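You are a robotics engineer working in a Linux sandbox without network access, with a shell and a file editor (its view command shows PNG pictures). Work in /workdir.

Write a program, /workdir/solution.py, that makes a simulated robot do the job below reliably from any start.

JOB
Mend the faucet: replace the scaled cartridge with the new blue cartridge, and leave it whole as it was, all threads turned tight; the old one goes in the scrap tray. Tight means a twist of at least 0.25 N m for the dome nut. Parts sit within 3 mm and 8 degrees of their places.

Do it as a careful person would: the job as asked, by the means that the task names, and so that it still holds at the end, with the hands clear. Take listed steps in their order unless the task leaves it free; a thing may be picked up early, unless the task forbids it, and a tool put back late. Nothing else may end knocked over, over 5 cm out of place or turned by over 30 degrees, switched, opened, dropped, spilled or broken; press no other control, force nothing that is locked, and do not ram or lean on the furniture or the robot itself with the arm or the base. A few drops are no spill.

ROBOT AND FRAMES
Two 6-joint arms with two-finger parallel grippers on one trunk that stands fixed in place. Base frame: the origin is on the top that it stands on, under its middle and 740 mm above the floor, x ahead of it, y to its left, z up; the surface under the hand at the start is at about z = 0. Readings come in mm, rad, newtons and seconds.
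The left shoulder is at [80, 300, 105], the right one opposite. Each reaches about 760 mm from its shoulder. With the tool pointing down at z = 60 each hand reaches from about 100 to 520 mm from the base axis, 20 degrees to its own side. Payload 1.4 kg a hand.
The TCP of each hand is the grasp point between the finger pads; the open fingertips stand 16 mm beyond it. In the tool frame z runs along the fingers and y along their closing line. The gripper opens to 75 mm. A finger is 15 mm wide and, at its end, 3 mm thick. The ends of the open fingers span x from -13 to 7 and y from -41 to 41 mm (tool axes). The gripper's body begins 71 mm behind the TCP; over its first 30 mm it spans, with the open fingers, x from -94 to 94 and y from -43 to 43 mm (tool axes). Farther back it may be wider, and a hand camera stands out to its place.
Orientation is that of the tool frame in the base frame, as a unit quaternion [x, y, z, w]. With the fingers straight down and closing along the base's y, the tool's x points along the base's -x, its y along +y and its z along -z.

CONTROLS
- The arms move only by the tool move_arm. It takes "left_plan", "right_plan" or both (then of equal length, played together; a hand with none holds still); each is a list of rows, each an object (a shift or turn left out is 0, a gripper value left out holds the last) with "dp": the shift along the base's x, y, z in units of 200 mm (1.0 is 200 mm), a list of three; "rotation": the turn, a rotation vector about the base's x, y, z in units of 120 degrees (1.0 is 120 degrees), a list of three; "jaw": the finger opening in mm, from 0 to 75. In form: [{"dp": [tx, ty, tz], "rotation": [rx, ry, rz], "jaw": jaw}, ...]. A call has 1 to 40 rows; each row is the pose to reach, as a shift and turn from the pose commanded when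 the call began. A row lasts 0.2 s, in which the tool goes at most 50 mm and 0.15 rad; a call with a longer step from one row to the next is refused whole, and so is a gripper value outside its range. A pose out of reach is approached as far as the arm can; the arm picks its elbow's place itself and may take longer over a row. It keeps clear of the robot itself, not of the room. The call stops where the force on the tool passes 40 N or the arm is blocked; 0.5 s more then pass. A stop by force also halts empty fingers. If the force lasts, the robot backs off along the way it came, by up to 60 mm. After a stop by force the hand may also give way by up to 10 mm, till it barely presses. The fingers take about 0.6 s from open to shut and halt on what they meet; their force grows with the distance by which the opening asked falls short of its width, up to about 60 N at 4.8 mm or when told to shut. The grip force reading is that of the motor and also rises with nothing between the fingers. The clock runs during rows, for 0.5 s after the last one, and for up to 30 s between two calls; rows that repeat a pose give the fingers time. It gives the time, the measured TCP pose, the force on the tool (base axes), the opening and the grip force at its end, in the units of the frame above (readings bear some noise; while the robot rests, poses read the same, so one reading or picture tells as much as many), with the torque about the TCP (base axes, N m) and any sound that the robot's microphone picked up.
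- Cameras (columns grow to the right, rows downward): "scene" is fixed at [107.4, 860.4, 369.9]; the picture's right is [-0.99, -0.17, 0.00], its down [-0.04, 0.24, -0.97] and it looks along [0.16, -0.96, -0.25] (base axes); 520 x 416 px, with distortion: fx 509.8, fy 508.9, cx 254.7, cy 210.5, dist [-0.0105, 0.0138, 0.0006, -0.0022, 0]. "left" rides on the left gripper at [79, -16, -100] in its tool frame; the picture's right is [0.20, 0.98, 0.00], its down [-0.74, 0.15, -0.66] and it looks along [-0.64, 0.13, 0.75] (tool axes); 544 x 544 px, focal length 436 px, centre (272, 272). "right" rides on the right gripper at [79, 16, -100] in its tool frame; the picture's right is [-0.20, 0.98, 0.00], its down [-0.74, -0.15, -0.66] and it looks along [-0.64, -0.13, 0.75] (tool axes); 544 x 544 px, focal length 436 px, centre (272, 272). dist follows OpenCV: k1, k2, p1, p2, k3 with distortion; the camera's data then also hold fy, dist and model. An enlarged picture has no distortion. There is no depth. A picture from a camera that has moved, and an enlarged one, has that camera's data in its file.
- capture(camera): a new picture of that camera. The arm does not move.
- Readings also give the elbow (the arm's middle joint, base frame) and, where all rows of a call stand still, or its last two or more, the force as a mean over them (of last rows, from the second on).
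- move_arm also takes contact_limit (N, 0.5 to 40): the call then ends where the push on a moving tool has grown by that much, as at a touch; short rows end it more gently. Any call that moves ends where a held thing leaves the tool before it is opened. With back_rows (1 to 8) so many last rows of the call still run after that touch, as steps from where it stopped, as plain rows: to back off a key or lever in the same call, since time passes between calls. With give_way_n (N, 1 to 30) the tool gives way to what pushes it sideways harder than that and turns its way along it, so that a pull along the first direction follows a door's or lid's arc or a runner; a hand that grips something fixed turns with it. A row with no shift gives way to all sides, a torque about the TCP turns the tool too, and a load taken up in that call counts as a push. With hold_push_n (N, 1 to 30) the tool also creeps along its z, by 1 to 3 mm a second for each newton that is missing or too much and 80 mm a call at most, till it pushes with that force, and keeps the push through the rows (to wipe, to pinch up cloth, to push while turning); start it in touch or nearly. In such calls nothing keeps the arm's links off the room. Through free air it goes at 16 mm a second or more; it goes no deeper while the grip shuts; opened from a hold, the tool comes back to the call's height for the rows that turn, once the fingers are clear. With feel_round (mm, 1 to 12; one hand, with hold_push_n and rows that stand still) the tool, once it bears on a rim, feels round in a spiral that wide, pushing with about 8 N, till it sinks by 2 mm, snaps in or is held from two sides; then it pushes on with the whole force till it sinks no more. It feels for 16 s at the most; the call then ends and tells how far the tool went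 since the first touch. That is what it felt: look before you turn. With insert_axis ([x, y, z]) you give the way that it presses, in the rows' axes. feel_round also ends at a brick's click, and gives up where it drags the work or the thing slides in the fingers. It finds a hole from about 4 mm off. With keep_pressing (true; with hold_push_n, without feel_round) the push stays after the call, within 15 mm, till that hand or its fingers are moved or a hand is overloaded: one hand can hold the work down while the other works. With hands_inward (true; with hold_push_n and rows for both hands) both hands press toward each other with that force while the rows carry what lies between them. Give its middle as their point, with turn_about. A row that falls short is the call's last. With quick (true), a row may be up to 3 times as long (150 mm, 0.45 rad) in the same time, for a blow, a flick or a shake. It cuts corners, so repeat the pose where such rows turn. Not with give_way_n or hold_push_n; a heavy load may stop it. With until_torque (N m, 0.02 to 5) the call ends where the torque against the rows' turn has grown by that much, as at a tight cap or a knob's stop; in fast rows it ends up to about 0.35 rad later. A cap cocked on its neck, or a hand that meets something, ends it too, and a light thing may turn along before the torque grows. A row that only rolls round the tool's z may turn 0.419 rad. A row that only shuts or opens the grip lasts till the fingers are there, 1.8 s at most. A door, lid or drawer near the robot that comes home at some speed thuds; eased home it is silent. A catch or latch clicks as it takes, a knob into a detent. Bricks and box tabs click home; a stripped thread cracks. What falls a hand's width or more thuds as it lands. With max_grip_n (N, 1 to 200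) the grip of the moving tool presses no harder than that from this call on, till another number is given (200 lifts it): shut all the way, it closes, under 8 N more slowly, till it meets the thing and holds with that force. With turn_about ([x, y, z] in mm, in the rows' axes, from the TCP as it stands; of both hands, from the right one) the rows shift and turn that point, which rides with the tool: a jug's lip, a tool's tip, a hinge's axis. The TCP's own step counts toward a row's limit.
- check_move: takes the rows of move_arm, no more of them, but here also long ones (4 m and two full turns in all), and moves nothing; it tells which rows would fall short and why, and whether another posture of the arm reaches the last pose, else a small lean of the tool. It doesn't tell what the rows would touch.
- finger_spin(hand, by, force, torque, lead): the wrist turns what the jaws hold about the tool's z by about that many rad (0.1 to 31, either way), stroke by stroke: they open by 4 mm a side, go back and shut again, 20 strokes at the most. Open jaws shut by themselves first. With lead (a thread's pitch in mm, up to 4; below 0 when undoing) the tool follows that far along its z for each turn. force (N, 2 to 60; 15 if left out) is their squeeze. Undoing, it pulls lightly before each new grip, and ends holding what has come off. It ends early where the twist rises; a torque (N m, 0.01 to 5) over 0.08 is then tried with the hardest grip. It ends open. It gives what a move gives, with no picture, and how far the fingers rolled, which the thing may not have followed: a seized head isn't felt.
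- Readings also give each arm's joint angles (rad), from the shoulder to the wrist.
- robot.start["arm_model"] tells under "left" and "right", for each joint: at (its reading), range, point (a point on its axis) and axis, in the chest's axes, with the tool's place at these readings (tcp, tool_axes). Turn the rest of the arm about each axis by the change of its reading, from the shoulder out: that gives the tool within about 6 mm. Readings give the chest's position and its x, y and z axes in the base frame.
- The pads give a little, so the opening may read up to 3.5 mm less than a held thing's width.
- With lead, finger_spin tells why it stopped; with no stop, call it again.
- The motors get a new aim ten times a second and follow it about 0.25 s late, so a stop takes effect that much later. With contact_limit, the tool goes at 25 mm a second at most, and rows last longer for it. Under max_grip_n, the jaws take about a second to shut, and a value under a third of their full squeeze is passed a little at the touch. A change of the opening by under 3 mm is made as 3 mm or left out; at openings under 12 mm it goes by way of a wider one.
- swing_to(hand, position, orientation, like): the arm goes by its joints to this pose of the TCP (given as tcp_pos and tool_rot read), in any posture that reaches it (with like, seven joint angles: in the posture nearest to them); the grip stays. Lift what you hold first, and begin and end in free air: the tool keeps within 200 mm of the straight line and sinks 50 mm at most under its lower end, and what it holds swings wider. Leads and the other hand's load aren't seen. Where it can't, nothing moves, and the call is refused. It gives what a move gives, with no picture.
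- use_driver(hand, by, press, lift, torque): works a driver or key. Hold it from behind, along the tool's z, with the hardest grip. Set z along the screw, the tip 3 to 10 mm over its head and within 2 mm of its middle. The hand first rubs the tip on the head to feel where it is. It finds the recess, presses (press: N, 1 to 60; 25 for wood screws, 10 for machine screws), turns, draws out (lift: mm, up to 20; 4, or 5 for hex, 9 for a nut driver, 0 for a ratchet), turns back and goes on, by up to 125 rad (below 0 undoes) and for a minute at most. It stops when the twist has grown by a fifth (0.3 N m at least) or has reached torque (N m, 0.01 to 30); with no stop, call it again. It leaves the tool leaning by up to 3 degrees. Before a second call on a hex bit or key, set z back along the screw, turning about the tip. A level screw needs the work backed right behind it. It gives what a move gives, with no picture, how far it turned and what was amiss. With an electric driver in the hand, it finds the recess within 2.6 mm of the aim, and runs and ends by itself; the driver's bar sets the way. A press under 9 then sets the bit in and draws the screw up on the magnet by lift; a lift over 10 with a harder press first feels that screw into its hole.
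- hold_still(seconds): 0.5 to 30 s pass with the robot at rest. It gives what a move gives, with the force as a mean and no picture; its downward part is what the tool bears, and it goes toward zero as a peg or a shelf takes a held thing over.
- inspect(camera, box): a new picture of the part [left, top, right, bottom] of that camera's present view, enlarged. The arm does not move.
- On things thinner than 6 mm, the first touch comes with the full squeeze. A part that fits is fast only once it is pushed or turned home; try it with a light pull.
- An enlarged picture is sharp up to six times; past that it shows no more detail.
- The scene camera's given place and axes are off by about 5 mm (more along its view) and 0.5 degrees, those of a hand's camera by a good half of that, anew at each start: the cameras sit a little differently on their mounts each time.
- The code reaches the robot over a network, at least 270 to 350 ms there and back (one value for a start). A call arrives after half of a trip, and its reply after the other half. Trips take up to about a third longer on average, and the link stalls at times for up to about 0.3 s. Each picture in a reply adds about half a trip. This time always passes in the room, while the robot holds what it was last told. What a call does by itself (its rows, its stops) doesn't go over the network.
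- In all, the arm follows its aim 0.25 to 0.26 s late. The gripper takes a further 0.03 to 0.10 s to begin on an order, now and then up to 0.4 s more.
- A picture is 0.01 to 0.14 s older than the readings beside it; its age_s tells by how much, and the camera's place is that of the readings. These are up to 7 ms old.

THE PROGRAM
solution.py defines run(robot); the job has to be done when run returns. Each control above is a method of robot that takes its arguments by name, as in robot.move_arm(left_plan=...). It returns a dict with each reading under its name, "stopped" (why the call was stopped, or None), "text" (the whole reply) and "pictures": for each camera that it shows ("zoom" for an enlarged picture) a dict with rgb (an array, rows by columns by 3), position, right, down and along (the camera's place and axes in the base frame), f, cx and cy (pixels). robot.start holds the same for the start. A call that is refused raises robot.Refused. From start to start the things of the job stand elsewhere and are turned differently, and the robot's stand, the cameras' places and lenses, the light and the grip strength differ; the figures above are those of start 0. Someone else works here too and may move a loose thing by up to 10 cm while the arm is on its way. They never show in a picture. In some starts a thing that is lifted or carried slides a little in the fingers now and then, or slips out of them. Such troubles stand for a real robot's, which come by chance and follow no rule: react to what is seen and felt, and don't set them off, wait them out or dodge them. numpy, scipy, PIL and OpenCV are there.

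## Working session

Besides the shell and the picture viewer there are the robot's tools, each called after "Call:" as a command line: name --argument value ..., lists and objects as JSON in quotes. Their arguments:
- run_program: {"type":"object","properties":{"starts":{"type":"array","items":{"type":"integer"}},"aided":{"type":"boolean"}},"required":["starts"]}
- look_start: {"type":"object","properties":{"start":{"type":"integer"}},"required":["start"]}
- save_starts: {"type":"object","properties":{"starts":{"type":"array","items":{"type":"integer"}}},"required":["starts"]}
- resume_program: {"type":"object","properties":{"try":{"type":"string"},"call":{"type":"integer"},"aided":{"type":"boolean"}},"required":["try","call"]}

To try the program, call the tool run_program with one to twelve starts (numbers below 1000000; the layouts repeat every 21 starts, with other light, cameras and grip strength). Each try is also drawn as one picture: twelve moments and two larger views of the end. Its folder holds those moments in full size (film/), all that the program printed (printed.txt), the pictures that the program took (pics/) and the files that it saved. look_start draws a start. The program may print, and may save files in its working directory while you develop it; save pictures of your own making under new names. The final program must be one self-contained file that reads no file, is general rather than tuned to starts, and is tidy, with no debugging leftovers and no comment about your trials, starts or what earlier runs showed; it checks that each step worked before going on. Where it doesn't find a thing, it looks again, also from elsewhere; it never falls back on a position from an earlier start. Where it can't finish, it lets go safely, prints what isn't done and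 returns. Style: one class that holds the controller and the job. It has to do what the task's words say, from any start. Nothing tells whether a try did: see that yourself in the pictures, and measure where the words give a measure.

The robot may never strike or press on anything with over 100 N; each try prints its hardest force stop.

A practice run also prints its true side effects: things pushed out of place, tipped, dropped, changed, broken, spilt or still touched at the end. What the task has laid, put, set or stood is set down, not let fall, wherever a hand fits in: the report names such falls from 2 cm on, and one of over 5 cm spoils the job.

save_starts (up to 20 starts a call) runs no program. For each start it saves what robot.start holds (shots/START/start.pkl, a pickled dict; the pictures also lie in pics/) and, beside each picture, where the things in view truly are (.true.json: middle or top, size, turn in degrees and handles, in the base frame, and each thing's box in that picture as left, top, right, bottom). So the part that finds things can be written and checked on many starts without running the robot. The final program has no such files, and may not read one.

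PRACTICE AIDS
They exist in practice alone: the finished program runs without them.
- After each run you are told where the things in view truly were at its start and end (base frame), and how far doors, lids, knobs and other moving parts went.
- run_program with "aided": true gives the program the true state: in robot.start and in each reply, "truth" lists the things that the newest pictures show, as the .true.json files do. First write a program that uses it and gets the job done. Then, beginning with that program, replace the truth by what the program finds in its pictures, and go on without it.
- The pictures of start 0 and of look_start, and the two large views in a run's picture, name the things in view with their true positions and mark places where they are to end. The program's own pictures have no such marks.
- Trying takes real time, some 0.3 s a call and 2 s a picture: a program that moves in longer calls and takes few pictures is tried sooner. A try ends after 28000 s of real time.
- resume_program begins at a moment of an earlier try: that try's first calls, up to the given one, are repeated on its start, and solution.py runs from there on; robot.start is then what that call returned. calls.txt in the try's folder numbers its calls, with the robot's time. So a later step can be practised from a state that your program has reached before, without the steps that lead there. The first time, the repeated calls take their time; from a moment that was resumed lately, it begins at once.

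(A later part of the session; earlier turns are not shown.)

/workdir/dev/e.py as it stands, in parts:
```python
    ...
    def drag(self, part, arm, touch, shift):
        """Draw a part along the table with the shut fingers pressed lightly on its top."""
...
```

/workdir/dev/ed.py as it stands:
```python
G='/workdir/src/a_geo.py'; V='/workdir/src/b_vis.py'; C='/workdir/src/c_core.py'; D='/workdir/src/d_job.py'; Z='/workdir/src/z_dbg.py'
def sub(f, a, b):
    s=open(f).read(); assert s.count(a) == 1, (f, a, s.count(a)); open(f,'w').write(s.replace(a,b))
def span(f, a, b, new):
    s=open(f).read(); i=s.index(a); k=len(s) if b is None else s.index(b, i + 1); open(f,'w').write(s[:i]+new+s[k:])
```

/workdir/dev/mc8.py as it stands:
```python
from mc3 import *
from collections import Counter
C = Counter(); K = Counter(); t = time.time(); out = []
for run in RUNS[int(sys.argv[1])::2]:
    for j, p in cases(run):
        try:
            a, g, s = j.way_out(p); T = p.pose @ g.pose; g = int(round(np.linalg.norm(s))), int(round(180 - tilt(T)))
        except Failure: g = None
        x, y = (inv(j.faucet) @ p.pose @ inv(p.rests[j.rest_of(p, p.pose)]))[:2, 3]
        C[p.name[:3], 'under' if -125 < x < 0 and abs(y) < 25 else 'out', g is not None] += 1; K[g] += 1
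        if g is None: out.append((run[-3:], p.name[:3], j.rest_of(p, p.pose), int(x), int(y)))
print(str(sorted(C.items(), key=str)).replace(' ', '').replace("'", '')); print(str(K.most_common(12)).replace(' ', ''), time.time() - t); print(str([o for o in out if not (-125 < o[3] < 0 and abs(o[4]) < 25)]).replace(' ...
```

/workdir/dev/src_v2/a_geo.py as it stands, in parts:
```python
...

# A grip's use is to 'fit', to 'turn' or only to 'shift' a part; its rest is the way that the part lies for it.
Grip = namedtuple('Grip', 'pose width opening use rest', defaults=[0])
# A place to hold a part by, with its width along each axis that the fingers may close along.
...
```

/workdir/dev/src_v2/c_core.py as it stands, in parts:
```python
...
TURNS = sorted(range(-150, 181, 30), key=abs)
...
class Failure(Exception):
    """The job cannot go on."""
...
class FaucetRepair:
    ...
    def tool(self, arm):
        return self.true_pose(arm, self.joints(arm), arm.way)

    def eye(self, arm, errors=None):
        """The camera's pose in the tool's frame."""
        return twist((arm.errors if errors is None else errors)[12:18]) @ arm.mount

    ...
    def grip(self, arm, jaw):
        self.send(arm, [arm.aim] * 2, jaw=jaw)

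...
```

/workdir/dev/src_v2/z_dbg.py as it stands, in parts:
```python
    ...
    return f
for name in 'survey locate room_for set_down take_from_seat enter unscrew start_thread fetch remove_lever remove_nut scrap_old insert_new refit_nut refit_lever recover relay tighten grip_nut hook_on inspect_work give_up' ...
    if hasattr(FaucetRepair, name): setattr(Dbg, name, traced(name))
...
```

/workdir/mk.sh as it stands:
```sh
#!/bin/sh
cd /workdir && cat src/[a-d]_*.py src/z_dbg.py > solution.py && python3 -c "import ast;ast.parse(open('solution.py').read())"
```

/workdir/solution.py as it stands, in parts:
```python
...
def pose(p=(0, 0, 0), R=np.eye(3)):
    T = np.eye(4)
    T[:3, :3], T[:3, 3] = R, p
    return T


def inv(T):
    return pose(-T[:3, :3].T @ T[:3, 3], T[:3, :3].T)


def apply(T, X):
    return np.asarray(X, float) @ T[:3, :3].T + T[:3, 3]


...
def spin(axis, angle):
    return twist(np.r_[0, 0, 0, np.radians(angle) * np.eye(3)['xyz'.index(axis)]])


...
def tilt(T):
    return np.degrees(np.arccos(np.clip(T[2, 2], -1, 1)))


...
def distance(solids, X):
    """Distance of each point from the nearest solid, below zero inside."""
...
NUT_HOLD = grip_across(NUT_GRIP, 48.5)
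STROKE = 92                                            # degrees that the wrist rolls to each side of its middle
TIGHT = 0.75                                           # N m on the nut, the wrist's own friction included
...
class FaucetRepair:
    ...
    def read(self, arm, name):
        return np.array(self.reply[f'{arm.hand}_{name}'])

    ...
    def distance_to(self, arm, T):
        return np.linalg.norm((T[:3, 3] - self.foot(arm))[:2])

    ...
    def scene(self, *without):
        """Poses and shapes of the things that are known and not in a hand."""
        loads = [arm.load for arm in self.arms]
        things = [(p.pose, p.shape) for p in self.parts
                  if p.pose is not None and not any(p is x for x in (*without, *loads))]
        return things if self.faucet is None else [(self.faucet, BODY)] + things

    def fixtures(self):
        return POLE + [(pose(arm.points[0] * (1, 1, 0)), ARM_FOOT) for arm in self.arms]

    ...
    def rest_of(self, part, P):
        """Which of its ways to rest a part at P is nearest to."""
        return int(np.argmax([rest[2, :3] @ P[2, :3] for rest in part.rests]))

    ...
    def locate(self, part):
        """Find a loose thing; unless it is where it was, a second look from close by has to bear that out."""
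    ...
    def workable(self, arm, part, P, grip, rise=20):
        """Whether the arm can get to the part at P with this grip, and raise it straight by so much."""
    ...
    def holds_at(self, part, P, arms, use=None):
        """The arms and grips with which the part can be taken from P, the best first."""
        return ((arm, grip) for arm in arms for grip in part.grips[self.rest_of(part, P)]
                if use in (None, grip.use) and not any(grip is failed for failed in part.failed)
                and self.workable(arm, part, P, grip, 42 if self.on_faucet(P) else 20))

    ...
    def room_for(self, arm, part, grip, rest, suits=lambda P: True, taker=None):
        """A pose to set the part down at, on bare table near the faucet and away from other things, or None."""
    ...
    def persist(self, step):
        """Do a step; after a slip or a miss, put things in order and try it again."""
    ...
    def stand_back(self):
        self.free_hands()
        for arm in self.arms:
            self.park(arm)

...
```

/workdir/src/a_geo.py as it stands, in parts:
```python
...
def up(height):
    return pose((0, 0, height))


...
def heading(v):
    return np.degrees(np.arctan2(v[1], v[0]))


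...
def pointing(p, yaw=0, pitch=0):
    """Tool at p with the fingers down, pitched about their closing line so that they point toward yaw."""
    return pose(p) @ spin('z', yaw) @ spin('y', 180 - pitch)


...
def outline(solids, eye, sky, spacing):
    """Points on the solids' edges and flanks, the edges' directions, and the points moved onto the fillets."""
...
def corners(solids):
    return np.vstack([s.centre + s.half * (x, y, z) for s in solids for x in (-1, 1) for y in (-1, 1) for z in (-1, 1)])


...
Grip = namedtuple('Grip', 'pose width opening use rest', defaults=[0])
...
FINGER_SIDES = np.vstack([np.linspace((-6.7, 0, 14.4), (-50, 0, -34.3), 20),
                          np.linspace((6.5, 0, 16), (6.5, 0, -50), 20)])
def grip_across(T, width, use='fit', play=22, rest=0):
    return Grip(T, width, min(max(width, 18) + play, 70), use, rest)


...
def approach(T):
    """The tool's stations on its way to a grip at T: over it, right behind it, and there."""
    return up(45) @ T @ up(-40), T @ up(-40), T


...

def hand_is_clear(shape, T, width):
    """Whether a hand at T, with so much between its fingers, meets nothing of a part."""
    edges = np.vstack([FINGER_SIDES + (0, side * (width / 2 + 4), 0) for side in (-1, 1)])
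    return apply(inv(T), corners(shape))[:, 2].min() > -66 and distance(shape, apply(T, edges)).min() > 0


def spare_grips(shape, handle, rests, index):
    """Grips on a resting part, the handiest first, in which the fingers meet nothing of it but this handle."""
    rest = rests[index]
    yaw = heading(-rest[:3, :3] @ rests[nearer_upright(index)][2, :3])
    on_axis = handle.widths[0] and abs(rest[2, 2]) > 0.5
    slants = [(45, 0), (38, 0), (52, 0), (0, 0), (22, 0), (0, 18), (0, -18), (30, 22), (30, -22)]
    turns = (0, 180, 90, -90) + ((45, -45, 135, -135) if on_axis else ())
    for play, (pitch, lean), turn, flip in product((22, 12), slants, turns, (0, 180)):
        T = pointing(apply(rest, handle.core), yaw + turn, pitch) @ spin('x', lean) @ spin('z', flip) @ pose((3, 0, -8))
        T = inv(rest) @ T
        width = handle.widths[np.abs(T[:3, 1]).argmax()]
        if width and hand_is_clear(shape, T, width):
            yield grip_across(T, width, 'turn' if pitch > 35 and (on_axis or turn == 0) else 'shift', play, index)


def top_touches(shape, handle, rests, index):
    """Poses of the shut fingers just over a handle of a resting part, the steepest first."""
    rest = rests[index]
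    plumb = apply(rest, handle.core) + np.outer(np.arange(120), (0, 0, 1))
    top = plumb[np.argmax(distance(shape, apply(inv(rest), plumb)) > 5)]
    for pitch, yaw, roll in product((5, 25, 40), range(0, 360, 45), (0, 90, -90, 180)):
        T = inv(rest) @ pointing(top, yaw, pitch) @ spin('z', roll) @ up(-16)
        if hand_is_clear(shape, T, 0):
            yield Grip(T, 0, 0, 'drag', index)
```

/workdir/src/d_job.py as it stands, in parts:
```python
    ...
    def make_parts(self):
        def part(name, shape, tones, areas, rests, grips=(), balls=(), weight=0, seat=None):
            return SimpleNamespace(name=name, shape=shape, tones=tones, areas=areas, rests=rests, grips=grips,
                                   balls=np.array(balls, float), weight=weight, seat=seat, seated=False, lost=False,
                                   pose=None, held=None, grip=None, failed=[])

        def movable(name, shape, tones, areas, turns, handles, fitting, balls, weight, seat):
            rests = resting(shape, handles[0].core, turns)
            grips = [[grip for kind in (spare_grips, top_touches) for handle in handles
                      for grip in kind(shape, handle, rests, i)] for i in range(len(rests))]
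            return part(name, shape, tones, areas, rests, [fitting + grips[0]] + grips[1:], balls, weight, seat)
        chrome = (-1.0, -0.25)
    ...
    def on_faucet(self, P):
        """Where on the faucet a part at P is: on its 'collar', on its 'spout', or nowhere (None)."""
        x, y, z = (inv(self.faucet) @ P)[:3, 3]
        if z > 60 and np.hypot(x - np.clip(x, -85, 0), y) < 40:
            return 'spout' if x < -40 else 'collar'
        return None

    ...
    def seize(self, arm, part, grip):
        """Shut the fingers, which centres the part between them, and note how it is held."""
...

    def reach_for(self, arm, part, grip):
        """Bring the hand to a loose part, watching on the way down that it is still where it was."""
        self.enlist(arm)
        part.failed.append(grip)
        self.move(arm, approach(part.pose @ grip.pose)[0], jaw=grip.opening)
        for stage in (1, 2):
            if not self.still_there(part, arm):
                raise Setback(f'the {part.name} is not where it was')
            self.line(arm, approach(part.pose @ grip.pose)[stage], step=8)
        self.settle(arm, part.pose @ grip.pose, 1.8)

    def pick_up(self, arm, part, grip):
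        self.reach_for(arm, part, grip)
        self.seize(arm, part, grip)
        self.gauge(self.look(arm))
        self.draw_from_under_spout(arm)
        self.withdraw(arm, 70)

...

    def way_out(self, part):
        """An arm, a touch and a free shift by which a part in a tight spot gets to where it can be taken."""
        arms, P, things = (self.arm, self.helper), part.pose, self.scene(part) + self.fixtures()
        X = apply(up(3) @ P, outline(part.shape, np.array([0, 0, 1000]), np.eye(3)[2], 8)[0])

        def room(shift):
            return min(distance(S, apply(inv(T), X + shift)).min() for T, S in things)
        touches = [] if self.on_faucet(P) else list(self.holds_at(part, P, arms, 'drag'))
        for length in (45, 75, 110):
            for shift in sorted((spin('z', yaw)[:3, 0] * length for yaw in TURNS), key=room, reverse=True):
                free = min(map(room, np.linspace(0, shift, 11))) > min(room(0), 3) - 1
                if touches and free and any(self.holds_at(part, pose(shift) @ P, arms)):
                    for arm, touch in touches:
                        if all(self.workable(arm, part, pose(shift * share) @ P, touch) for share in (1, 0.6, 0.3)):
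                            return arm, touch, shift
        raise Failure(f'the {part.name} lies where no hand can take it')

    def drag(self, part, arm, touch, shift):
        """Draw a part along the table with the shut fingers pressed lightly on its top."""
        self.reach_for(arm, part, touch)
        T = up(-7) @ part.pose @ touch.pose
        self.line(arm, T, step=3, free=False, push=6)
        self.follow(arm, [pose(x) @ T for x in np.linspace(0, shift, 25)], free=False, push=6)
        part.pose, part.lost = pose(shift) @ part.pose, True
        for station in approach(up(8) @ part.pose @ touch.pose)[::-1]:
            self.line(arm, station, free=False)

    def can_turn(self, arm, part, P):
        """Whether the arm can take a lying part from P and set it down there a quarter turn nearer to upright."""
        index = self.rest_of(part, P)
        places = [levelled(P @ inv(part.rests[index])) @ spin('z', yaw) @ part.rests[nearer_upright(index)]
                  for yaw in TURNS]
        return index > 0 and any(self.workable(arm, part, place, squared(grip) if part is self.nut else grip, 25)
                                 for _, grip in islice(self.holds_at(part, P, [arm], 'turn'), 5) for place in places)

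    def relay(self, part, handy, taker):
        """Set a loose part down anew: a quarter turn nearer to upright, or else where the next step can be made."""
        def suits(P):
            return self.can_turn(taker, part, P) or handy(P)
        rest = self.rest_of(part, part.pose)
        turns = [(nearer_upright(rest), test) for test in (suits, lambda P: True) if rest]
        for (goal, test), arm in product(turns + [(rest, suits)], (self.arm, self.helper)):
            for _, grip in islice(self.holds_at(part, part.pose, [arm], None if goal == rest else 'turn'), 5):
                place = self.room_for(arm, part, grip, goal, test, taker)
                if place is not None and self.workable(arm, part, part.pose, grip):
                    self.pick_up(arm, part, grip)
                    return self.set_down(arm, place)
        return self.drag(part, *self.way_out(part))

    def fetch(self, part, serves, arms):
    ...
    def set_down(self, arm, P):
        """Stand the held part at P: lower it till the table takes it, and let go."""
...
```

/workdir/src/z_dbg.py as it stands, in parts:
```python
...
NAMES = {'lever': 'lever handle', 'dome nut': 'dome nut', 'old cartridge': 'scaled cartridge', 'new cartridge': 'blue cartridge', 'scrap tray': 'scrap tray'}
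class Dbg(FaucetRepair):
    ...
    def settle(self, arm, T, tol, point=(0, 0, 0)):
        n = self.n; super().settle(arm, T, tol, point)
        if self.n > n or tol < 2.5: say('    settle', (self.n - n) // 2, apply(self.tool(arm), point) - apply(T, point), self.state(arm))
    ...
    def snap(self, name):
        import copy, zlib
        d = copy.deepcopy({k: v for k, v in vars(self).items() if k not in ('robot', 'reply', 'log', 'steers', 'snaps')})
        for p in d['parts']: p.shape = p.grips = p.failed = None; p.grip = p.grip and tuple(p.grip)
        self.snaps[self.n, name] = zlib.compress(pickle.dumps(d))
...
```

```bash
cd /workdir && cat > dev/t_drag.py <<'EOF'

def work(j):
    rng = np.random.default_rng(int(abs(j.read(j.arm, 'tcp_pos')).sum() * 10))
    def where(p): return np.array(j.truth[NAMES[p.name]]['centre'], float), j.truth[NAMES[p.name]].get('yaw'), j.truth[NAMES[p.name]].get('tilt')
    def test(p, pitch):
        j.locate(p); a = where(p); p.failed = []
        things = j.scene(p) + j.fixtures(); X = apply(p.pose, p.balls[:, :3])
        touches = [(arm, g) for arm, g in j.holds_at(p, p.pose, [j.arm], 'drag') if abs(180 - tilt(p.pose @ g.pose) - pitch) < 8]
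        for _ in range(200):
            arm, g = touches[rng.integers(len(touches))]; s = spin('z', rng.uniform(0, 360))[:3, 0] * 45
            if min(distance(S, apply(inv(T), X + s)).min() for T, S in things) > 60 and j.workable(arm, p, pose(s) @ p.pose, g) and j.distance_to(arm, pose(s) @ p.pose) < 380: break
        else: return
        T = p.pose @ g.pose
        j.drag(p, arm, g, s); j.locate(p); b = where(p)
        print(p.name[:3], 'rest', g.rest, 'at', np.round(g.pose[:3, 3] + 16 * g.pose[:3, 2]), 'pitch', pitch, 'way(tool)', np.round(s @ T[:3, :3] / 45, 1), 'along %.0f side %.0f' % ((b[0] - a[0]) @ s / 45, np.cross(s / 45, b[0] - a[0])[2]), a[1:], b[1:])
    j.persist(j.survey); j.persist(j.remove_lever)
    for pitch in (5, 25, 40, 5): j.persist(lambda: test(j.lever, pitch))
    j.persist(j.remove_nut)
    for pitch in (5, 25, 40): j.persist(lambda: test(j.nut, pitch))
    j.stand_back()
Dbg.work = work
EOF
./mk.sh && cat dev/t_drag.py >> solution.py
```

```text
(no output)
```

Call:
run_program --starts '[129,128,122]' --aided true

```text
start 129: the program ran to its end; ended at 770 s after 241 calls; force stops 0; side effects: none; picture: runs/061_start129/film.png
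truly, at the start (base frame, mm): blue cartridge middle [443.0, 210.0, 33.0], turned 93.0 degrees; dome nut middle [315.0, 100.0, 108.0], turned -90.0 degrees; lever handle middle [282.0, 100.0, 138.0], turned -90.0 degrees; scrap top [248.0, -200.0, 4.0], turned -76.0 degrees; scrap tray middle [248.0, -200.0, 15.0], turned -76.0 degrees; leaflet middle [600.0, -29.0, 133.0], turned -85.0 degrees; pen pot middle [710.0, -450.0, 49.0], turned -90.0 degrees; tool box lid middle [699.0, 590.0, 167.0], turned to -0.0 degrees (shut 0.0, open 105.0); tool box middle [700.0, 590.0, 62.0], turned -90.0 degrees
truly, at the end (base frame, mm): blue cartridge middle [443.0, 210.0, 33.0], turned 93.0 degrees; dome nut middle [118.0, -57.0, 13.0], turned 169.0 degrees; lever handle middle [364.0, 307.0, 14.0], turned -86.0 degrees; scaled cartridge middle [314.0, 100.0, 111.0], turned -90.0 degrees; scrap top [248.0, -200.0, 4.0], turned -76.0 degrees; scrap tray middle [248.0, -200.0, 15.0], turned -76.0 degrees
truly, parts that move: tool box lid turns from 0 (shut) to 105 (open) degrees: -0 at the start, -0 to -0 on the way, -0 at the end
lev rest 0 at [-4.  0. 32.] pitch 5 way(tool) [ 0.4 -0.9  0.1] along 14 side -3 (-82.0, 0) (-83.0, 0)
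lev rest 0 at [-42.   0.  32.] pitch 25 way(tool) [0.5 0.9 0.2] along 1 side 1 (-83.0, 0) (-82.0, 0)
lev rest 0 at [-4.  0. 32.] pitch 40 way(tool) [-0.6 -0.6  0.5] along 32 side 14 (-82.0, 0) (-86.0, 0)
lev rest 0 at [-4.  0. 32.] pitch 5 way(tool) [ 0.7  0.7 -0.1] along 0 side 0 (-86.0, 0) (-86.0, 0)
dom rest 0 at [ 0.  0. 32.] pitch 5 way(tool) [ 0.8 -0.6  0.1] along 37 side -2 (163.0, 0) (166.0, 0)
dom rest 0 at [ 0.  0. 32.] pitch 25 way(tool) [-0.4  0.9  0.2] along 27 side -3 (166.0, 0) (172.0, 0)
dom rest 0 at [ 0.  0. 32.] pitch 40 way(tool) [-1.  -0.2  0.2] along 32 side -5 (172.0, 0) (169.0, 0)
END 241 770.0

start 128: the program ran to its end; ended at 441 s after 156 calls; force stops 0; side effects: none; picture: runs/061_start128/film.png
truly, at the start (base frame, mm): blue cartridge middle [254.0, 134.0, 33.0], turned 118.0 degrees; dome nut middle [265.0, -50.0, 108.0], turned -90.0 degrees; lever handle middle [232.0, -50.0, 138.0], turned -90.0 degrees; scrap top [345.0, -207.0, 4.0], turned -114.0 degrees; scrap tray middle [345.0, -207.0, 15.0], turned -114.0 degrees; leaflet middle [573.0, -73.0, 133.0], turned -94.0 degrees; tool box lid middle [649.0, 440.0, 167.0], turned to -0.0 degrees (shut 0.0, open 105.0); tool box middle [650.0, 440.0, 62.0], turned -90.0 degrees
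truly, at the end (base frame, mm): blue cartridge middle [254.0, 134.0, 33.0], turned 118.0 degrees; dome nut middle [123.0, 58.0, 13.0], turned -142.0 degrees; lever handle middle [88.0, -113.0, 14.0], turned -40.0 degrees; scaled cartridge middle [264.0, -50.0, 111.0], turned -90.0 degrees; scrap top [345.0, -207.0, 4.0], turned -114.0 degrees; scrap tray middle [345.0, -207.0, 15.0], turned -114.0 degrees
truly, parts that move: tool box lid turns from 0 (shut) to 105 (open) degrees: -0 at the start, -0 to -0 on the way, -0 at the end
dom rest 0 at [ 0.  0. 32.] pitch 5 way(tool) [ 0.3  1.  -0. ] along 30 side 2 (-141.0, 0) (-147.0, 0)
dom rest 0 at [ 0.  0. 32.] pitch 25 way(tool) [-0.4  0.8  0.4] along 32 side -1 (-147.0, 0) (-142.0, 0)
END 156 440.4

start 122: the program ran to its end; ended at 748 s after 243 calls; force stops 0; side effects: none; picture: runs/061_start122/film.png
truly, at the start (base frame, mm): blue cartridge middle [222.0, 249.0, 33.0], turned 128.0 degrees; dome nut middle [315.0, 150.0, 108.0], turned -90.0 degrees; lever handle middle [282.0, 150.0, 138.0], turned -90.0 degrees; scrap tray middle [324.0, -155.0, 15.0], turned -55.0 degrees; leaflet middle [650.0, 169.0, 133.0], turned -88.0 degrees; pen pot middle [710.0, -400.0, 49.0], turned -90.0 degrees
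truly, at the end (base frame, mm): blue cartridge middle [222.0, 249.0, 33.0], turned 128.0 degrees; dome nut middle [180.0, -12.0, 13.0], turned 170.0 degrees; lever handle middle [405.0, 372.0, 14.0], turned -79.0 degrees; scaled cartridge middle [314.0, 150.0, 111.0], turned -90.0 degrees; scrap top [324.0, -155.0, 4.0], turned -55.0 degrees
truly, parts that move: tool box lid turns from 0 (shut) to 105 (open) degrees: -0 at the start, -0 to -0 on the way, -0 at the end
lev rest 0 at [-42.   0.  31.] pitch 5 way(tool) [-0.4  0.9 -0.1] along 0 side -0 (-79.0, 0) (-79.0, 0)
lev rest 0 at [-4.  0. 32.] pitch 25 way(tool) [ 0.5  0.8 -0.2] along 1 side -0 (-79.0, 0) (-79.0, 0)
lev rest 0 at [-42.   0.  32.] pitch 40 way(tool) [-0.7  0.6 -0.5] along -4 side -3 (-79.0, 0) (-79.0, 0)
lev rest 0 at [-4.  0. 32.] pitch 5 way(tool) [-0.8  0.6  0.1] along 1 side -0 (-79.0, 0) (-79.0, 0)
dom rest 0 at [ 0.  0. 32.] pitch 5 way(tool) [-0.4  0.9  0. ] along 28 side -4 (163.0, 0) (170.0, 0)
dom rest 0 at [ 0.  0. 32.] pitch 25 way(tool) [-0.5 -0.8  0.3] along 26 side 1 (170.0, 0) (170.0, 0)
dom rest 0 at [ 0.  0. 32.] pitch 40 way(tool) [-0.5 -0.7  0.5] along 30 side -0 (170.0, 0) (170.0, 0)
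END 243 747.8
```

```bash
cd /workdir && grep -A9 "^> drag" runs/061_start129/dbg.txt | grep -v "^--\|there" | sed -E 's/lag5.*//; s/ +/ /g' | cut -c1-170 | head -48;  grep -A9 "^> drag" runs/061_start122/dbg.txt | grep -v "^--\|there" | sed -E 's/lag5.*//; s/ +/ /g' | cut -c1-170 | head -28
```

```text
> drag 61 t=140.7 lever
 settle 0 [0.4 1.3 0.8] 66 l tool [ 35.7 247.3 46.5] yaw -81 tilt 174.9 F [-0.2 -0.2 1.3] tz -0.02 w 0.0 g 43.4
 go 67 l tool [ 33.2 247. 41.7] yaw -81 tilt 175.5 F [-1.4 1.8 12.9] tz 0.02 w 0.0 g 42.7 {'push': 6} 
 go 68 l tool [ 51.6 237.2 42.1] yaw -82 tilt 177.6 F [-7. 2.9 11.2] tz -0.02 w 0.0 g 43.5 {'push': 6} 
 go 69 l tool [ 78.6 232. 54.4] yaw -81 tilt 175.0 F [-1.8 -1.1 -0.5] tz -0.02 w 0.0 g 42.7 
 go 70 l tool [ 74.5 231.3 89.7] yaw -81 tilt 175.6 F [ 0.1 0. -1.5] tz -0.05 w 0.0 g 43.0 
 go 71 l tool [ 76.4 232.3 136.1] yaw -81 tilt 175.6 F [-1.3 -0.5 -1.7] tz 0.01 w 0.0 g 42.9 
> locate 71 t=165.4 lever
> drag 79 t=202.0 lever
 settle 1 [0.3 0.2 0.4] 86 l tool [ 13.4 236. 46.4] yaw -127 tilt 155.0 F [0.4 0.2 0.6] tz 0.05 w 0.0 g 42.8
 go 87 l tool [ 7.6 234.8 38.4] yaw -127 tilt 153.7 F [1.5 1.6 4.9] tz -0.06 w 0.0 g 43.1 {'push': 6} 
 go 88 l tool [-33.3 242.2 27.9] yaw -127 tilt 154.2 F [ 2.9 -0.1 -0.6] tz 0.05 w 0.0 g 43.5 {'push': 6} 
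 go 89 l tool [-30.9 239.7 50.6] yaw -127 tilt 154.6 F [-0.1 0.3 -1.4] tz -0.02 w 0.0 g 42.7 
 go 90 l tool [-17.7 255.8 86.3] yaw -127 tilt 156.0 F [-2.6 -1.5 -0.1] tz 0.03 w 0.0 g 43.0 
 go 91 l tool [-18.9 253.1 127.5] yaw -130 tilt 162.3 F [ 0.4 0. -0.4] tz 0.06 w 0.0 g 42.8 
> locate 91 t=235.7 lever
> drag 99 t=275.3 lever
 settle 0 [-0. -0.3 1.6] 104 l tool [ 39.9 243.3 45.8] yaw 143 tilt 139.9 F [0.2 1. 0.8] tz -0.04 w 0.0 g 43.3
 go 105 l tool [ 38.2 242.9 41.8] yaw 144 tilt 139.9 F [-4.3 2.5 15.6] tz 0.00 w 0.0 g 43.2 {'push': 6} 
 go 106 l tool [ 64.4 213.2 41.7] yaw 142 tilt 139.1 F [-3.6 3. 8.8] tz -0.03 w 0.0 g 42.5 {'push': 6} 
 go 107 l tool [ 56.7 201.6 51.4] yaw 143 tilt 139.9 F [-0.4 0.2 -2. ] tz 0.02 w 0.0 g 42.7 
 go 108 l tool [ 34.6 216.4 80.4] yaw 143 tilt 140.0 F [-0.4 -0.7 -1.6] tz 0.02 w 0.0 g 42.9 
 go 109 l tool [ 34.6 215.6 125.9] yaw 143 tilt 139.8 F [-0.1 -0.3 -2. ] tz -0.06 w 0.0 g 43.3 
> locate 109 t=308.8 lever
> drag 117 t=349.6 lever
 settle 0 [ 0.2 -0.1 1.4] 122 l tool [ 72.6 208.7 49.4] yaw -129 tilt 174.8 F [-0.1 -0.7 1.2] tz 0.04 w 0.0 g 42.6
 go 123 l tool [ 69.8 208.6 41.7] yaw -129 tilt 175.6 F [ 0.2 0.1 11.1] tz 0.03 w 0.0 g 42.7 {'push': 6} 
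 go 124 l tool [ 47.8 205.3 42.3] yaw -128 tilt 171.5 F [3.7 1.2 7.1] tz -0.01 w 0.0 g 43.1 {'push': 6} 
 go 125 l tool [ 25.7 202.5 50.9] yaw -129 tilt 175.7 F [-0.3 0. -1.5] tz 0.01 w 0.0 g 42.9 
 go 126 l tool [ 25.1 198.3 92.5] yaw -129 tilt 175.5 F [-0.4 -0.4 -2.7] tz -0.01 w 0.0 g 43.2 
 go 127 l tool [ 25.4 198.2 135.6] yaw -129 tilt 175.7 F [-0.4 0.6 -2.1] tz -0.05 w 0.0 g 42.6 
> locate 127 t=379.4 lever
> drag 179 t=569.4 dome nut
 settle 1 [-0.6 -1.2 1.3] 186 l tool [-151.5 -123.9 49.3] yaw 111 tilt 175.5 F [0.3 0.6 1.3] tz -0.02 w 0.0 g 46.3
 go 187 l tool [-152.7 -121.3 32.6] yaw 111 tilt 174.0 F [ 0.1 -0.5 3.9] tz 0.00 w 0.0 g 46.1 {'push': 6} 
 go 188 l tool [-183.8 -100.8 31.5] yaw 111 tilt 174.9 F [ 3. -2.9 3.1] tz -0.02 w 0.0 g 45.8 {'push': 6} 
 go 189 l tool [-189.1 -97. 49.9] yaw 111 tilt 173.8 F [ 0.1 1. -2.2] tz -0.04 w 0.0 g 46.1 
 go 190 l tool [-187.3 -101.2 90.7] yaw 111 tilt 174.1 F [ 1.2 -0.1 -1.3] tz 0.00 w 0.0 g 46.1 
 go 191 l tool [-186.3 -102.9 132.7] yaw 111 tilt 176.4 F [-0.6 0.4 -2.1] tz -0.02 w 0.0 g 46.1 
> locate 191 t=599.7 dome nut
> drag 199 t=636.4 dome nut
 settle 1 [-0.7 -0.1 0.3] 206 l tool [-176.5 -101.2 46.8] yaw 7 tilt 155.1 F [0.1 0.9 1.5] tz -0.05 w 0.0 g 46.2
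 go 207 l tool [-177. -96.9 30.8] yaw 8 tilt 154.7 F [-0.2 -0.1 1.3] tz 0.00 w 0.0 g 46.2 {'push': 6} 
 go 208 l tool [-186.8 -128.9 33. ] yaw 10 tilt 154.4 F [0.5 4.7 3.5] tz -0.06 w 0.0 g 45.9 {'push': 6} 
 go 209 l tool [-184.5 -143.3 48.9] yaw 8 tilt 155.0 F [ 0.2 1.6 -1.7] tz -0.01 w 0.0 g 45.7 
 go 210 l tool [-167.6 -143.5 86.5] yaw 8 tilt 154.8 F [ 0.3 0. -1.9] tz 0.06 w 0.0 g 45.9 
 go 211 l tool [-168.8 -142.6 130.3] yaw 6 tilt 155.3 F [-0.8 -0.2 -1.5] tz -0.04 w 0.0 g 45.7 
> locate 211 t=672.0 dome nut
> drag 60 t=129.8 lever
 settle 1 [1.1 0.4 2.1] 67 l tool [ 74.8 219.8 49.7] yaw -78 tilt 174.7 F [ 0.6 -0.2 0.5] tz 0.02 w 0.0 g 39.5
 go 68 l tool [ 67.9 216.4 38.5] yaw -78 tilt 177.0 F [-1.2 1.5 7.3] tz 0.02 w 0.0 g 39.7 {'push': 6} 
 go 69 l tool [ 28.7 225.9 27.9] yaw -78 tilt 176.8 F [2.9 0.1 1. ] tz 0.03 w 0.0 g 39.9 {'push': 6} 
 go 70 l tool [ 28.8 228.2 51.3] yaw -78 tilt 176.2 F [-0.8 -0.6 -0.7] tz 0.00 w 0.0 g 40.2 
 go 71 l tool [ 26. 226.2 90.4] yaw -78 tilt 176.2 F [ 0.4 -0.4 -1.5] tz -0.02 w 0.0 g 39.7 
 go 72 l tool [ 27.1 226.3 135.9] yaw -78 tilt 176.4 F [-0.1 -0.5 -1.4] tz 0.01 w 0.0 g 39.8 
> locate 72 t=158.6 lever
> drag 80 t=199.5 lever
 settle 1 [0.4 0.9 1.9] 87 l tool [110.4 225.6 48.4] yaw -122 tilt 154.8 F [0.3 0.7 0.8] tz -0.02 w 0.0 g 39.5
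 go 88 l tool [109.6 225.6 45.9] yaw -122 tilt 154.8 F [-1.6 -0.7 15.7] tz 0.03 w 0.0 g 39.8 {'push': 6} 
 go 89 l tool [ 93.3 224.8 46.2] yaw -120 tilt 150.6 F [3.9 0.4 6.5] tz 0.01 w 0.0 g 39.5 {'push': 6} 
 go 90 l tool [ 65.2 222. 49.2] yaw -122 tilt 155.3 F [-0.4 -0.6 -1.1] tz 0.00 w 0.0 g 40.2 
 go 91 l tool [ 57.3 209.6 86.3] yaw -122 tilt 155.6 F [-0.8 0.7 -1.6] tz -0.05 w 0.0 g 39.4 
 go 92 l tool [ 57.2 209.1 131.3] yaw -122 tilt 155.5 F [ 0.2 0.9 -1.7] tz -0.04 w 0.0 g 39.4 
> locate 92 t=231.5 lever
> drag 100 t=276.0 lever
 settle 1 [-0.1 1.6 0.3] 107 l tool [ 67. 219.5 44.1] yaw -77 tilt 139.7 F [-0.2 1.2 1.1] tz 0.02 w 0.0 g 39.7
 go 108 l tool [ 66.7 218.7 36.3] yaw -77 tilt 139.3 F [-4.4 0.7 8. ] tz 0.01 w 0.0 g 40.4 {'push': 6} 
 go 109 l tool [ 17.4 232.6 20.2] yaw -78 tilt 143.3 F [ 2.5 1.2 -0.3] tz -0.01 w 0.0 g 39.9 {'push': 6} 
 go 110 l tool [ 29.5 240. 51.6] yaw -77 tilt 139.7 F [ 0.1 -0.2 -1.7] tz 0.03 w 0.0 g 40.0 
 go 111 l tool [ 4.5 232.8 82.6] yaw -78 tilt 139.5 F [ 0.4 -2.4 -1.4] tz 0.02 w 0.0 g 40.1 
 go 112 l tool [ 4.8 233.4 127.8] yaw -77 tilt 139.1 F [-0.1 -1.6 -2. ] tz -0.03 w 0.0 g 40.4 
> locate 112 t=311.6 lever
> drag 120 t=353.5 lever
 settle 1 [-0.4 -0.4 -0.6] 127 l tool [114.7 229.2 47.3] yaw -77 tilt 175.6 F [-0.4 -0.1 1.5] tz -0.04 w 0.0 g 40.1
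 go 128 l tool [113.6 229.7 45. ] yaw -77 tilt 175.3 F [ 0.9 0.8 12.1] tz 0.02 w 0.0 g 39.9 {'push': 6} 
 go 129 l tool [ 99.3 245.1 44.5] yaw -77 tilt 176.6 F [ 5.3 -2.7 8.1] tz 0.04 w 0.0 g 40.0 {'push': 6} 
```

```bash
cd /workdir && rm -r src && cp -r dev/src_v2 src && cat > dev/e.py <<'EOF'
from ed import *
sub(G, """# A grip's use is to 'fit', to 'turn' or only to 'shift' a part; its rest is the way that the part lies for it.
""", """# A grip's use is to 'fit', 'turn', 'shift' or 'nudge' a part; its rest is the way that the part lies for it.
""")
sub(G, """def spare_grips(shape, handle, rests, index):
""", '''def hand_is_clear(shape, T, width):
    """Whether a hand at T, with so much between its fingers, meets nothing of a part."""
    edges = np.vstack([FINGER_SIDES + (0, side * (width / 2 + 4), 0) for side in (-1, 1)])
    return apply(inv(T), corners(shape))[:, 2].min() > -66 and distance(shape, apply(T, edges)).min() > 0


def spare_grips(shape, handle, rests, index):
''')
sub(G, """        edges = np.vstack([FINGER_SIDES + (0, side * (width / 2 + 4), 0) for side in (-1, 1)])
        if width and apply(inv(T), corners(shape))[:, 2].min() > -66 and distance(shape, apply(T, edges)).min() > 0:
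            yield grip_across(T, width, 'turn' if pitch > 35 and (on_axis or turn == 0) else 'shift', play, index)
""", '''        if width and hand_is_clear(shape, T, width):
            yield grip_across(T, width, 'turn' if pitch > 35 and (on_axis or turn == 0) else 'shift', play, index)


def nudges(shape, P, core, way):
    """Poses of the shut fingers that catch a part at P when they move this way: in its hole, or else behind it."""
    hollow = shape[0].bore and abs(P[2, 2]) > 0.9
    core = apply(P, core)
    line = np.r_[core[:2], 20 if core[2] > 10 else 6] - np.outer(np.arange(120), way)
    tip = line[0 if hollow else np.argmax(distance(shape, apply(inv(P), line)) > 11)]
    for pitch, yaw, roll in product((5, 25, 40), range(0, 360, 45), (0, 90, -90, 180)):
        T = inv(P) @ pointing(tip, heading(way) + yaw, pitch) @ spin('z', roll) @ up(-12)
        if hollow or hand_is_clear(shape, T, 0):
            yield Grip(T, 0, 0, 'nudge')
''')
sub(D, """        def part(name, shape, tones, areas, rests, grips=(), balls=(), weight=0, seat=None):
            return SimpleNamespace(name=name, shape=shape, tones=tones, areas=areas, rests=rests, grips=grips,
                                   balls=np.array(balls, float), weight=weight, seat=seat, seated=False, lost=False,
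                                   pose=None, held=None, grip=None, failed=[])
""", """        def part(name, shape, tones, areas, rests, handles=(), grips=(), balls=(), weight=0, seat=None):
            return SimpleNamespace(name=name, shape=shape, tones=tones, areas=areas, rests=rests, handles=handles,
                                   grips=grips, balls=np.array(balls, float), weight=weight, seat=seat, seated=False,
                                   lost=False, pose=None, held=None, grip=None, failed=[])
""")
sub(D, "rests, [fitting + grips[0]] + grips[1:], balls", "rests, handles, [fitting + grips[0]] + grips[1:], balls")
sub(D, '''    def pick_up(self, arm, part, grip):
        """Take a loose part, watching on the way down that it is still where it was."""
''', '''    def reach_for(self, arm, part, grip):
        """Bring the hand to a loose part, watching on the way down that it is still where it was."""
''')
sub(D, '''        self.settle(arm, part.pose @ grip.pose, 1.8)
        self.seize(arm, part, grip)
''', '''        self.settle(arm, part.pose @ grip.pose, 1.8)

    def pick_up(self, arm, part, grip):
        self.reach_for(arm, part, grip)
        self.seize(arm, part, grip)
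''')
sub(D, '''    def can_turn(self, arm, part, P):
''', '''    def way_out(self, part):
        """An arm, a nudge and a free shift by which a part in a tight spot gets to where it can be taken."""
        arms, P, things = (self.arm, self.helper), part.pose, self.scene(part) + self.fixtures()
        X = apply(up(3) @ P, outline(part.shape, np.array([0, 0, 1000]), np.eye(3)[2], 8)[0])

        def room(shift):
            return min(distance(S, apply(inv(T), X + shift)).min() for T, S in things)
        for length in () if self.on_faucet(P) else (35, 60, 100):
            for shift in sorted((spin('z', yaw)[:3, 0] * length for yaw in TURNS), key=room, reverse=True):
                free = min(map(room, np.linspace(0, shift, 11))) > min(room(0), 3) - 1
                if free and any(self.holds_at(part, pose(shift) @ P, arms)):
                    touches = [t for h in part.handles for t in nudges(part.shape, P, h.core, shift / length)]
                    shift = shift * (length + 15) / length
                    for touch, arm in product(touches, arms):
                        if all(self.workable(arm, part, pose(x) @ P, touch) for x in np.linspace(0, shift, 4)):
                            return arm, touch, shift
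        raise Failure(f'the {part.name} lies where no hand can take it')

    def nudge(self, part, arm, touch, shift):
        """Slide a part along the table with the shut fingertips."""
        self.reach_for(arm, part, touch)
        self.line(arm, pose(shift) @ part.pose @ touch.pose, step=3, free=False, contact_limit=20)
        part.pose, part.lost = pose(shift * (1 - 10 / np.linalg.norm(shift))) @ part.pose, True
        for station in approach(self.tool(arm))[1::-1]:
            self.line(arm, station)

    def can_turn(self, arm, part, P):
''')
sub(D, '''                    return self.set_down(arm, place)
        raise Failure(f'the {part.name} lies where no hand can take it')
''', '''                    return self.set_down(arm, place)
        return self.nudge(part, *self.way_out(part))
''')
sub(Z, "'survey locate room_for", "'survey locate nudge way_out room_for")
EOF
cd dev && python3 e.py && (OMP_NUM_THREADS=1 timeout 570 python3 mc8.py 0 > /tmp/m0 2>&1 & OMP_NUM_THREADS=1 timeout 570 python3 mc8.py 1 > /tmp/m1 2>&1; wait); cat /tmp/m0 /tmp/m1
```

```text
[((dom,out,False),2),((dom,out,True),18),((dom,under,False),2),((lev,out,False),9),((lev,out,True),12),((lev,under,False),3),((lev,under,True),1),((new,out,False),7),((new,out,True),10),((new,under,False),4),((new,under,True),2)]
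[(None,27),((50,5),24),((50,25),13),((50,40),6)] 389.0251910686493
[(101,lev,2,-121,43),(t97,lev,0,-138,60),(t97,lev,4,-108,92),(t97,lev,2,-106,66),(t97,lev,2,-100,-36),(t97,lev,0,-114,145),(t97,dom,2,-133,108),(t97,new,1,-160,19),(t97,new,1,-127,51),(t97,new,1,-120,101),(t97,new,1,-71,58),(t97,new,1,-130,39),(110,lev,0,-106,49),(110,lev,0,-82,56),(110,lev,2,-154,-40),(110,dom,0,-77,31),(110,new,1,-158,-42),(110,new,1,-153,-7)]
[((dom,out,False),6),((dom,out,True),8),((dom,under,False),6),((lev,out,False),9),((lev,out,True),12),((lev,under,False),4),((lev,under,True),1),((new,out,False),8),((new,out,True),7),((new,under,False),4),((new,under,True),1)]
[(None,37),((50,5),14),((50,25),6),((50,40),5),((75,5),2),((75,25),1),((115,5),1)] 524.760153055191
[(t95,lev,3,-95,-46),(t95,lev,2,-92,37),(t95,dom,0,-123,-25),(t95,new,1,-141,18),(107,lev,0,-154,8),(107,lev,0,-194,19),(107,dom,2,-136,19),(107,dom,0,-191,4),(107,new,1,-181,33),(107,new,1,89,-63),(107,new,1,-71,-27),(114,lev,2,-132,18),(114,lev,2,-106,-27),(114,lev,0,-181,-42),(114,lev,2,-86,27),(114,lev,2,-167,-44),(114,dom,0,-93,27),(114,dom,0,-160,-19),(114,dom,0,-140,1),(114,new,1,-75,-27),(114,new,1,-133,-21),(114,new,1,-85,-29),(114,new,0,-132,-11)]
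```

```bash
cd /workdir && cat > dev/e.py <<'EOF'
from ed import *
span(D, "    def way_out(self, part):", "    def can_turn(", '''    def way_out(self, part):
        """An arm, a nudge and a free shift by which a part in a tight spot gets to where it can be taken."""
        arms, P, things = (self.arm, self.helper), part.pose, self.scene(part) + self.fixtures()
        X = apply(up(3) @ P, outline(part.shape, np.array([0, 0, 1000]), np.eye(3)[2], 8)[0])

        def room(shift):
            return min(distance(S, apply(inv(T), X + shift)).min() for T, S in things)
        for length in () if self.on_faucet(P) else (35, 60, 100):
            for shift in sorted((spin('z', yaw)[:3, 0] * length for yaw in TURNS), key=room, reverse=True):
                free = min(map(room, np.linspace(0, shift, 11))) > min(room(0), 3) - 1
                if free and any(self.holds_at(part, pose(shift) @ P, arms)):
                    way, path = shift / length, np.linspace(0, shift + SLACK * shift / length, 4)
                    touches = [touch for handle in part.handles for touch in nudges(part.shape, P, handle.core, way)]
                    for touch, arm in product(touches, arms):
                        if all(self.workable(arm, part, pose(x) @ P, touch) for x in path):
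                            return arm, touch, shift
        raise Failure(f'the {part.name} lies where no hand can take it')

    def nudge(self, part, arm, touch, shift):
        """Slide a part along the table with the shut fingertips."""
        self.reach_for(arm, part, touch)
        part.pose, part.lost = pose(shift) @ part.pose, True
        end = pose(SLACK * shift / np.linalg.norm(shift)) @ part.pose @ touch.pose
        self.line(arm, end, step=3, free=False, contact_limit=20)
        for station in approach(self.tool(arm))[1::-1]:
            self.line(arm, station)

''')
sub(C, "STROKE = 92  ", "SLACK = 15                                             # how far a nudged part stays behind the fingertips\nSTROKE = 92  ")
EOF
cd dev && python3 e.py && cd .. && cat > dev/t_drag.py <<'EOF'

def work(j):
    rng = np.random.default_rng(int(abs(j.read(j.arm, 'tcp_pos')).sum() * 10))
    def where(p): return np.array(j.truth[NAMES[p.name]]['centre'], float), j.truth[NAMES[p.name]].get('yaw'), j.truth[NAMES[p.name]].get('tilt')
    def test(p, pitch):
        j.locate(p); a = where(p); p.failed = []; arm = j.arm
        things = j.scene(p) + j.fixtures(); X = apply(p.pose, p.balls[:, :3])
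        for _ in range(400):
            s = spin('z', rng.uniform(0, 360))[:3, 0] * 35
            if not (min(distance(S, apply(inv(T), X + s)).min() for T, S in things) > 40 and 200 < j.distance_to(arm, pose(s) @ p.pose) < 380): continue
            k = int(rng.integers(len(p.handles)))
            touches = [g for g in nudges(p.shape, p.pose, p.handles[k].core, s / 35) if abs(180 - tilt(p.pose @ g.pose) - pitch) < 8]
            if not touches: continue
            g = touches[rng.integers(len(touches))]
            if all(j.workable(arm, p, pose(s * f) @ p.pose, g) for f in (0, 1.4)): break
        else: return
        T = p.pose @ g.pose; r = j.rest_of(p, p.pose)
        j.nudge(p, arm, g, s); j.locate(p); b = where(p)
        print(p.name[:3], 'rest', r, 'handle', k, 'pitch', pitch, 'way(tool)', np.round(s @ T[:3, :3] / 35, 1), 'along %.0f side %.0f' % ((b[0] - a[0]) @ s / 35, np.cross(s / 35, b[0] - a[0])[2]), a[1:], b[1:])
    def lay(p, rest):
        j.locate(p); arm = j.arm
        for _, g in j.holds_at(p, p.pose, [arm]):
            if 180 - tilt(p.pose @ g.pose) > 35:
                place = j.room_for(arm, p, g, rest)
                if place is not None: j.pick_up(arm, p, g); return j.set_down(arm, place)
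    j.persist(j.survey); j.persist(j.remove_lever)
    for pitch in (5, 25, 40): j.persist(lambda: test(j.lever, pitch))
    j.persist(lambda: lay(j.new, 1))
    for pitch in (5, 25, 40): j.persist(lambda: test(j.new, pitch))
    j.persist(j.remove_nut)
    for pitch in (5, 40): j.persist(lambda: test(j.nut, pitch))
    j.stand_back()
Dbg.work = work
EOF
./mk.sh && cat dev/t_drag.py >> solution.py
```

```text
(no output)
```

Call:
run_program --starts '[119,127,122]' --aided true

```text
start 119: the program ran to its end; ended at 0 s after 0 calls; force stops 0; side effects: none; picture: runs/062_start119/film.png
truly, at the start (base frame, mm): blue cartridge middle [272.0, 202.0, 33.0], turned -168.0 degrees; dome nut middle [315.0, 100.0, 108.0], turned -90.0 degrees; lever handle middle [282.0, 100.0, 138.0], turned -90.0 degrees; scrap top [187.0, -179.0, 4.0], turned -70.0 degrees; scrap tray middle [187.0, -179.0, 15.0], turned -70.0 degrees; leaflet middle [634.0, 138.0, 133.0], turned -108.0 degrees; pen pot middle [710.0, -450.0, 49.0], turned -90.0 degrees; tool box lid middle [699.0, 590.0, 167.0], turned to -0.0 degrees (shut 0.0, open 105.0); tool box middle [700.0, 590.0, 62.0], turned -90.0 degrees
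truly, at the end (base frame, mm): blue cartridge middle [272.0, 202.0, 33.0], turned -168.0 degrees; dome nut middle [315.0, 100.0, 108.0], turned -90.0 degrees; lever handle middle [282.0, 100.0, 138.0], turned -90.0 degrees; scrap top [187.0, -179.0, 4.0], turned -70.0 degrees; scrap tray middle [187.0, -179.0, 15.0], turned -70.0 degrees; leaflet middle [634.0, 138.0, 133.0], turned -108.0 degrees; pen pot middle [710.0, -450.0, 49.0], turned -90.0 degrees; tool box lid middle [699.0, 590.0, 167.0], turned to -0.0 degrees (shut 0.0, open 105.0); tool box middle [700.0, 590.0, 62.0], turned -90.0 degrees
truly, parts that move: tool box lid turns from 0 (shut) to 105 (open) degrees: -0 at the start, -0 to -0 on the way, -0 at the end
FAILED 0 PicklingError("Can't pickle <class '<run_path>.Handle'>: import of module '<run_path>' failed")

start 127: the program ran to its end; ended at 0 s after 0 calls; force stops 0; side effects: none; picture: runs/062_start127/film.png
truly, at the start (base frame, mm): blue cartridge middle [240.0, 328.0, 33.0], turned 4.0 degrees; dome nut middle [315.0, 150.0, 108.0], turned -90.0 degrees; lever handle middle [282.0, 150.0, 138.0], turned -90.0 degrees; scrap top [297.0, -172.0, 4.0], turned -91.0 degrees; scrap tray middle [297.0, -172.0, 15.0], turned -91.0 degrees; leaflet middle [527.0, 140.0, 133.0], turned -105.0 degrees; pen pot middle [710.0, -400.0, 49.0], turned -90.0 degrees
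truly, at the end (base frame, mm): blue cartridge middle [240.0, 328.0, 33.0], turned 4.0 degrees; dome nut middle [315.0, 150.0, 108.0], turned -90.0 degrees; lever handle middle [282.0, 150.0, 138.0], turned -90.0 degrees; scrap top [297.0, -172.0, 4.0], turned -91.0 degrees; scrap tray middle [297.0, -172.0, 15.0], turned -91.0 degrees; leaflet middle [527.0, 140.0, 133.0], turned -105.0 degrees; pen pot middle [710.0, -400.0, 49.0], turned -90.0 degrees
FAILED 0 PicklingError("Can't pickle <class '<run_path>.Handle'>: import of module '<run_path>' failed")

start 122: the program ran to its end; ended at 0 s after 0 calls; force stops 0; side effects: none; picture: runs/062_start122/film.png
truly, at the start (base frame, mm): blue cartridge middle [222.0, 249.0, 33.0], turned 128.0 degrees; dome nut middle [315.0, 150.0, 108.0], turned -90.0 degrees; lever handle middle [282.0, 150.0, 138.0], turned -90.0 degrees; scrap tray middle [324.0, -155.0, 15.0], turned -55.0 degrees; leaflet middle [650.0, 169.0, 133.0], turned -88.0 degrees; pen pot middle [710.0, -400.0, 49.0], turned -90.0 degrees
truly, at the end (base frame, mm): blue cartridge middle [222.0, 249.0, 33.0], turned 128.0 degrees; dome nut middle [315.0, 150.0, 108.0], turned -90.0 degrees; lever handle middle [282.0, 150.0, 138.0], turned -90.0 degrees; scrap tray middle [324.0, -155.0, 15.0], turned -55.0 degrees; leaflet middle [650.0, 169.0, 133.0], turned -88.0 degrees; pen pot middle [710.0, -400.0, 49.0], turned -90.0 degrees
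FAILED 0 PicklingError("Can't pickle <class '<run_path>.Handle'>: import of module '<run_path>' failed")
```

```bash
cd /workdir && sed -i 's/p.shape = p.grips = p.failed = None/p.shape = p.grips = p.handles = p.failed = None/' src/z_dbg.py && ./mk.sh && cat dev/t_drag.py >> solution.py
```

```text
(no output)
```

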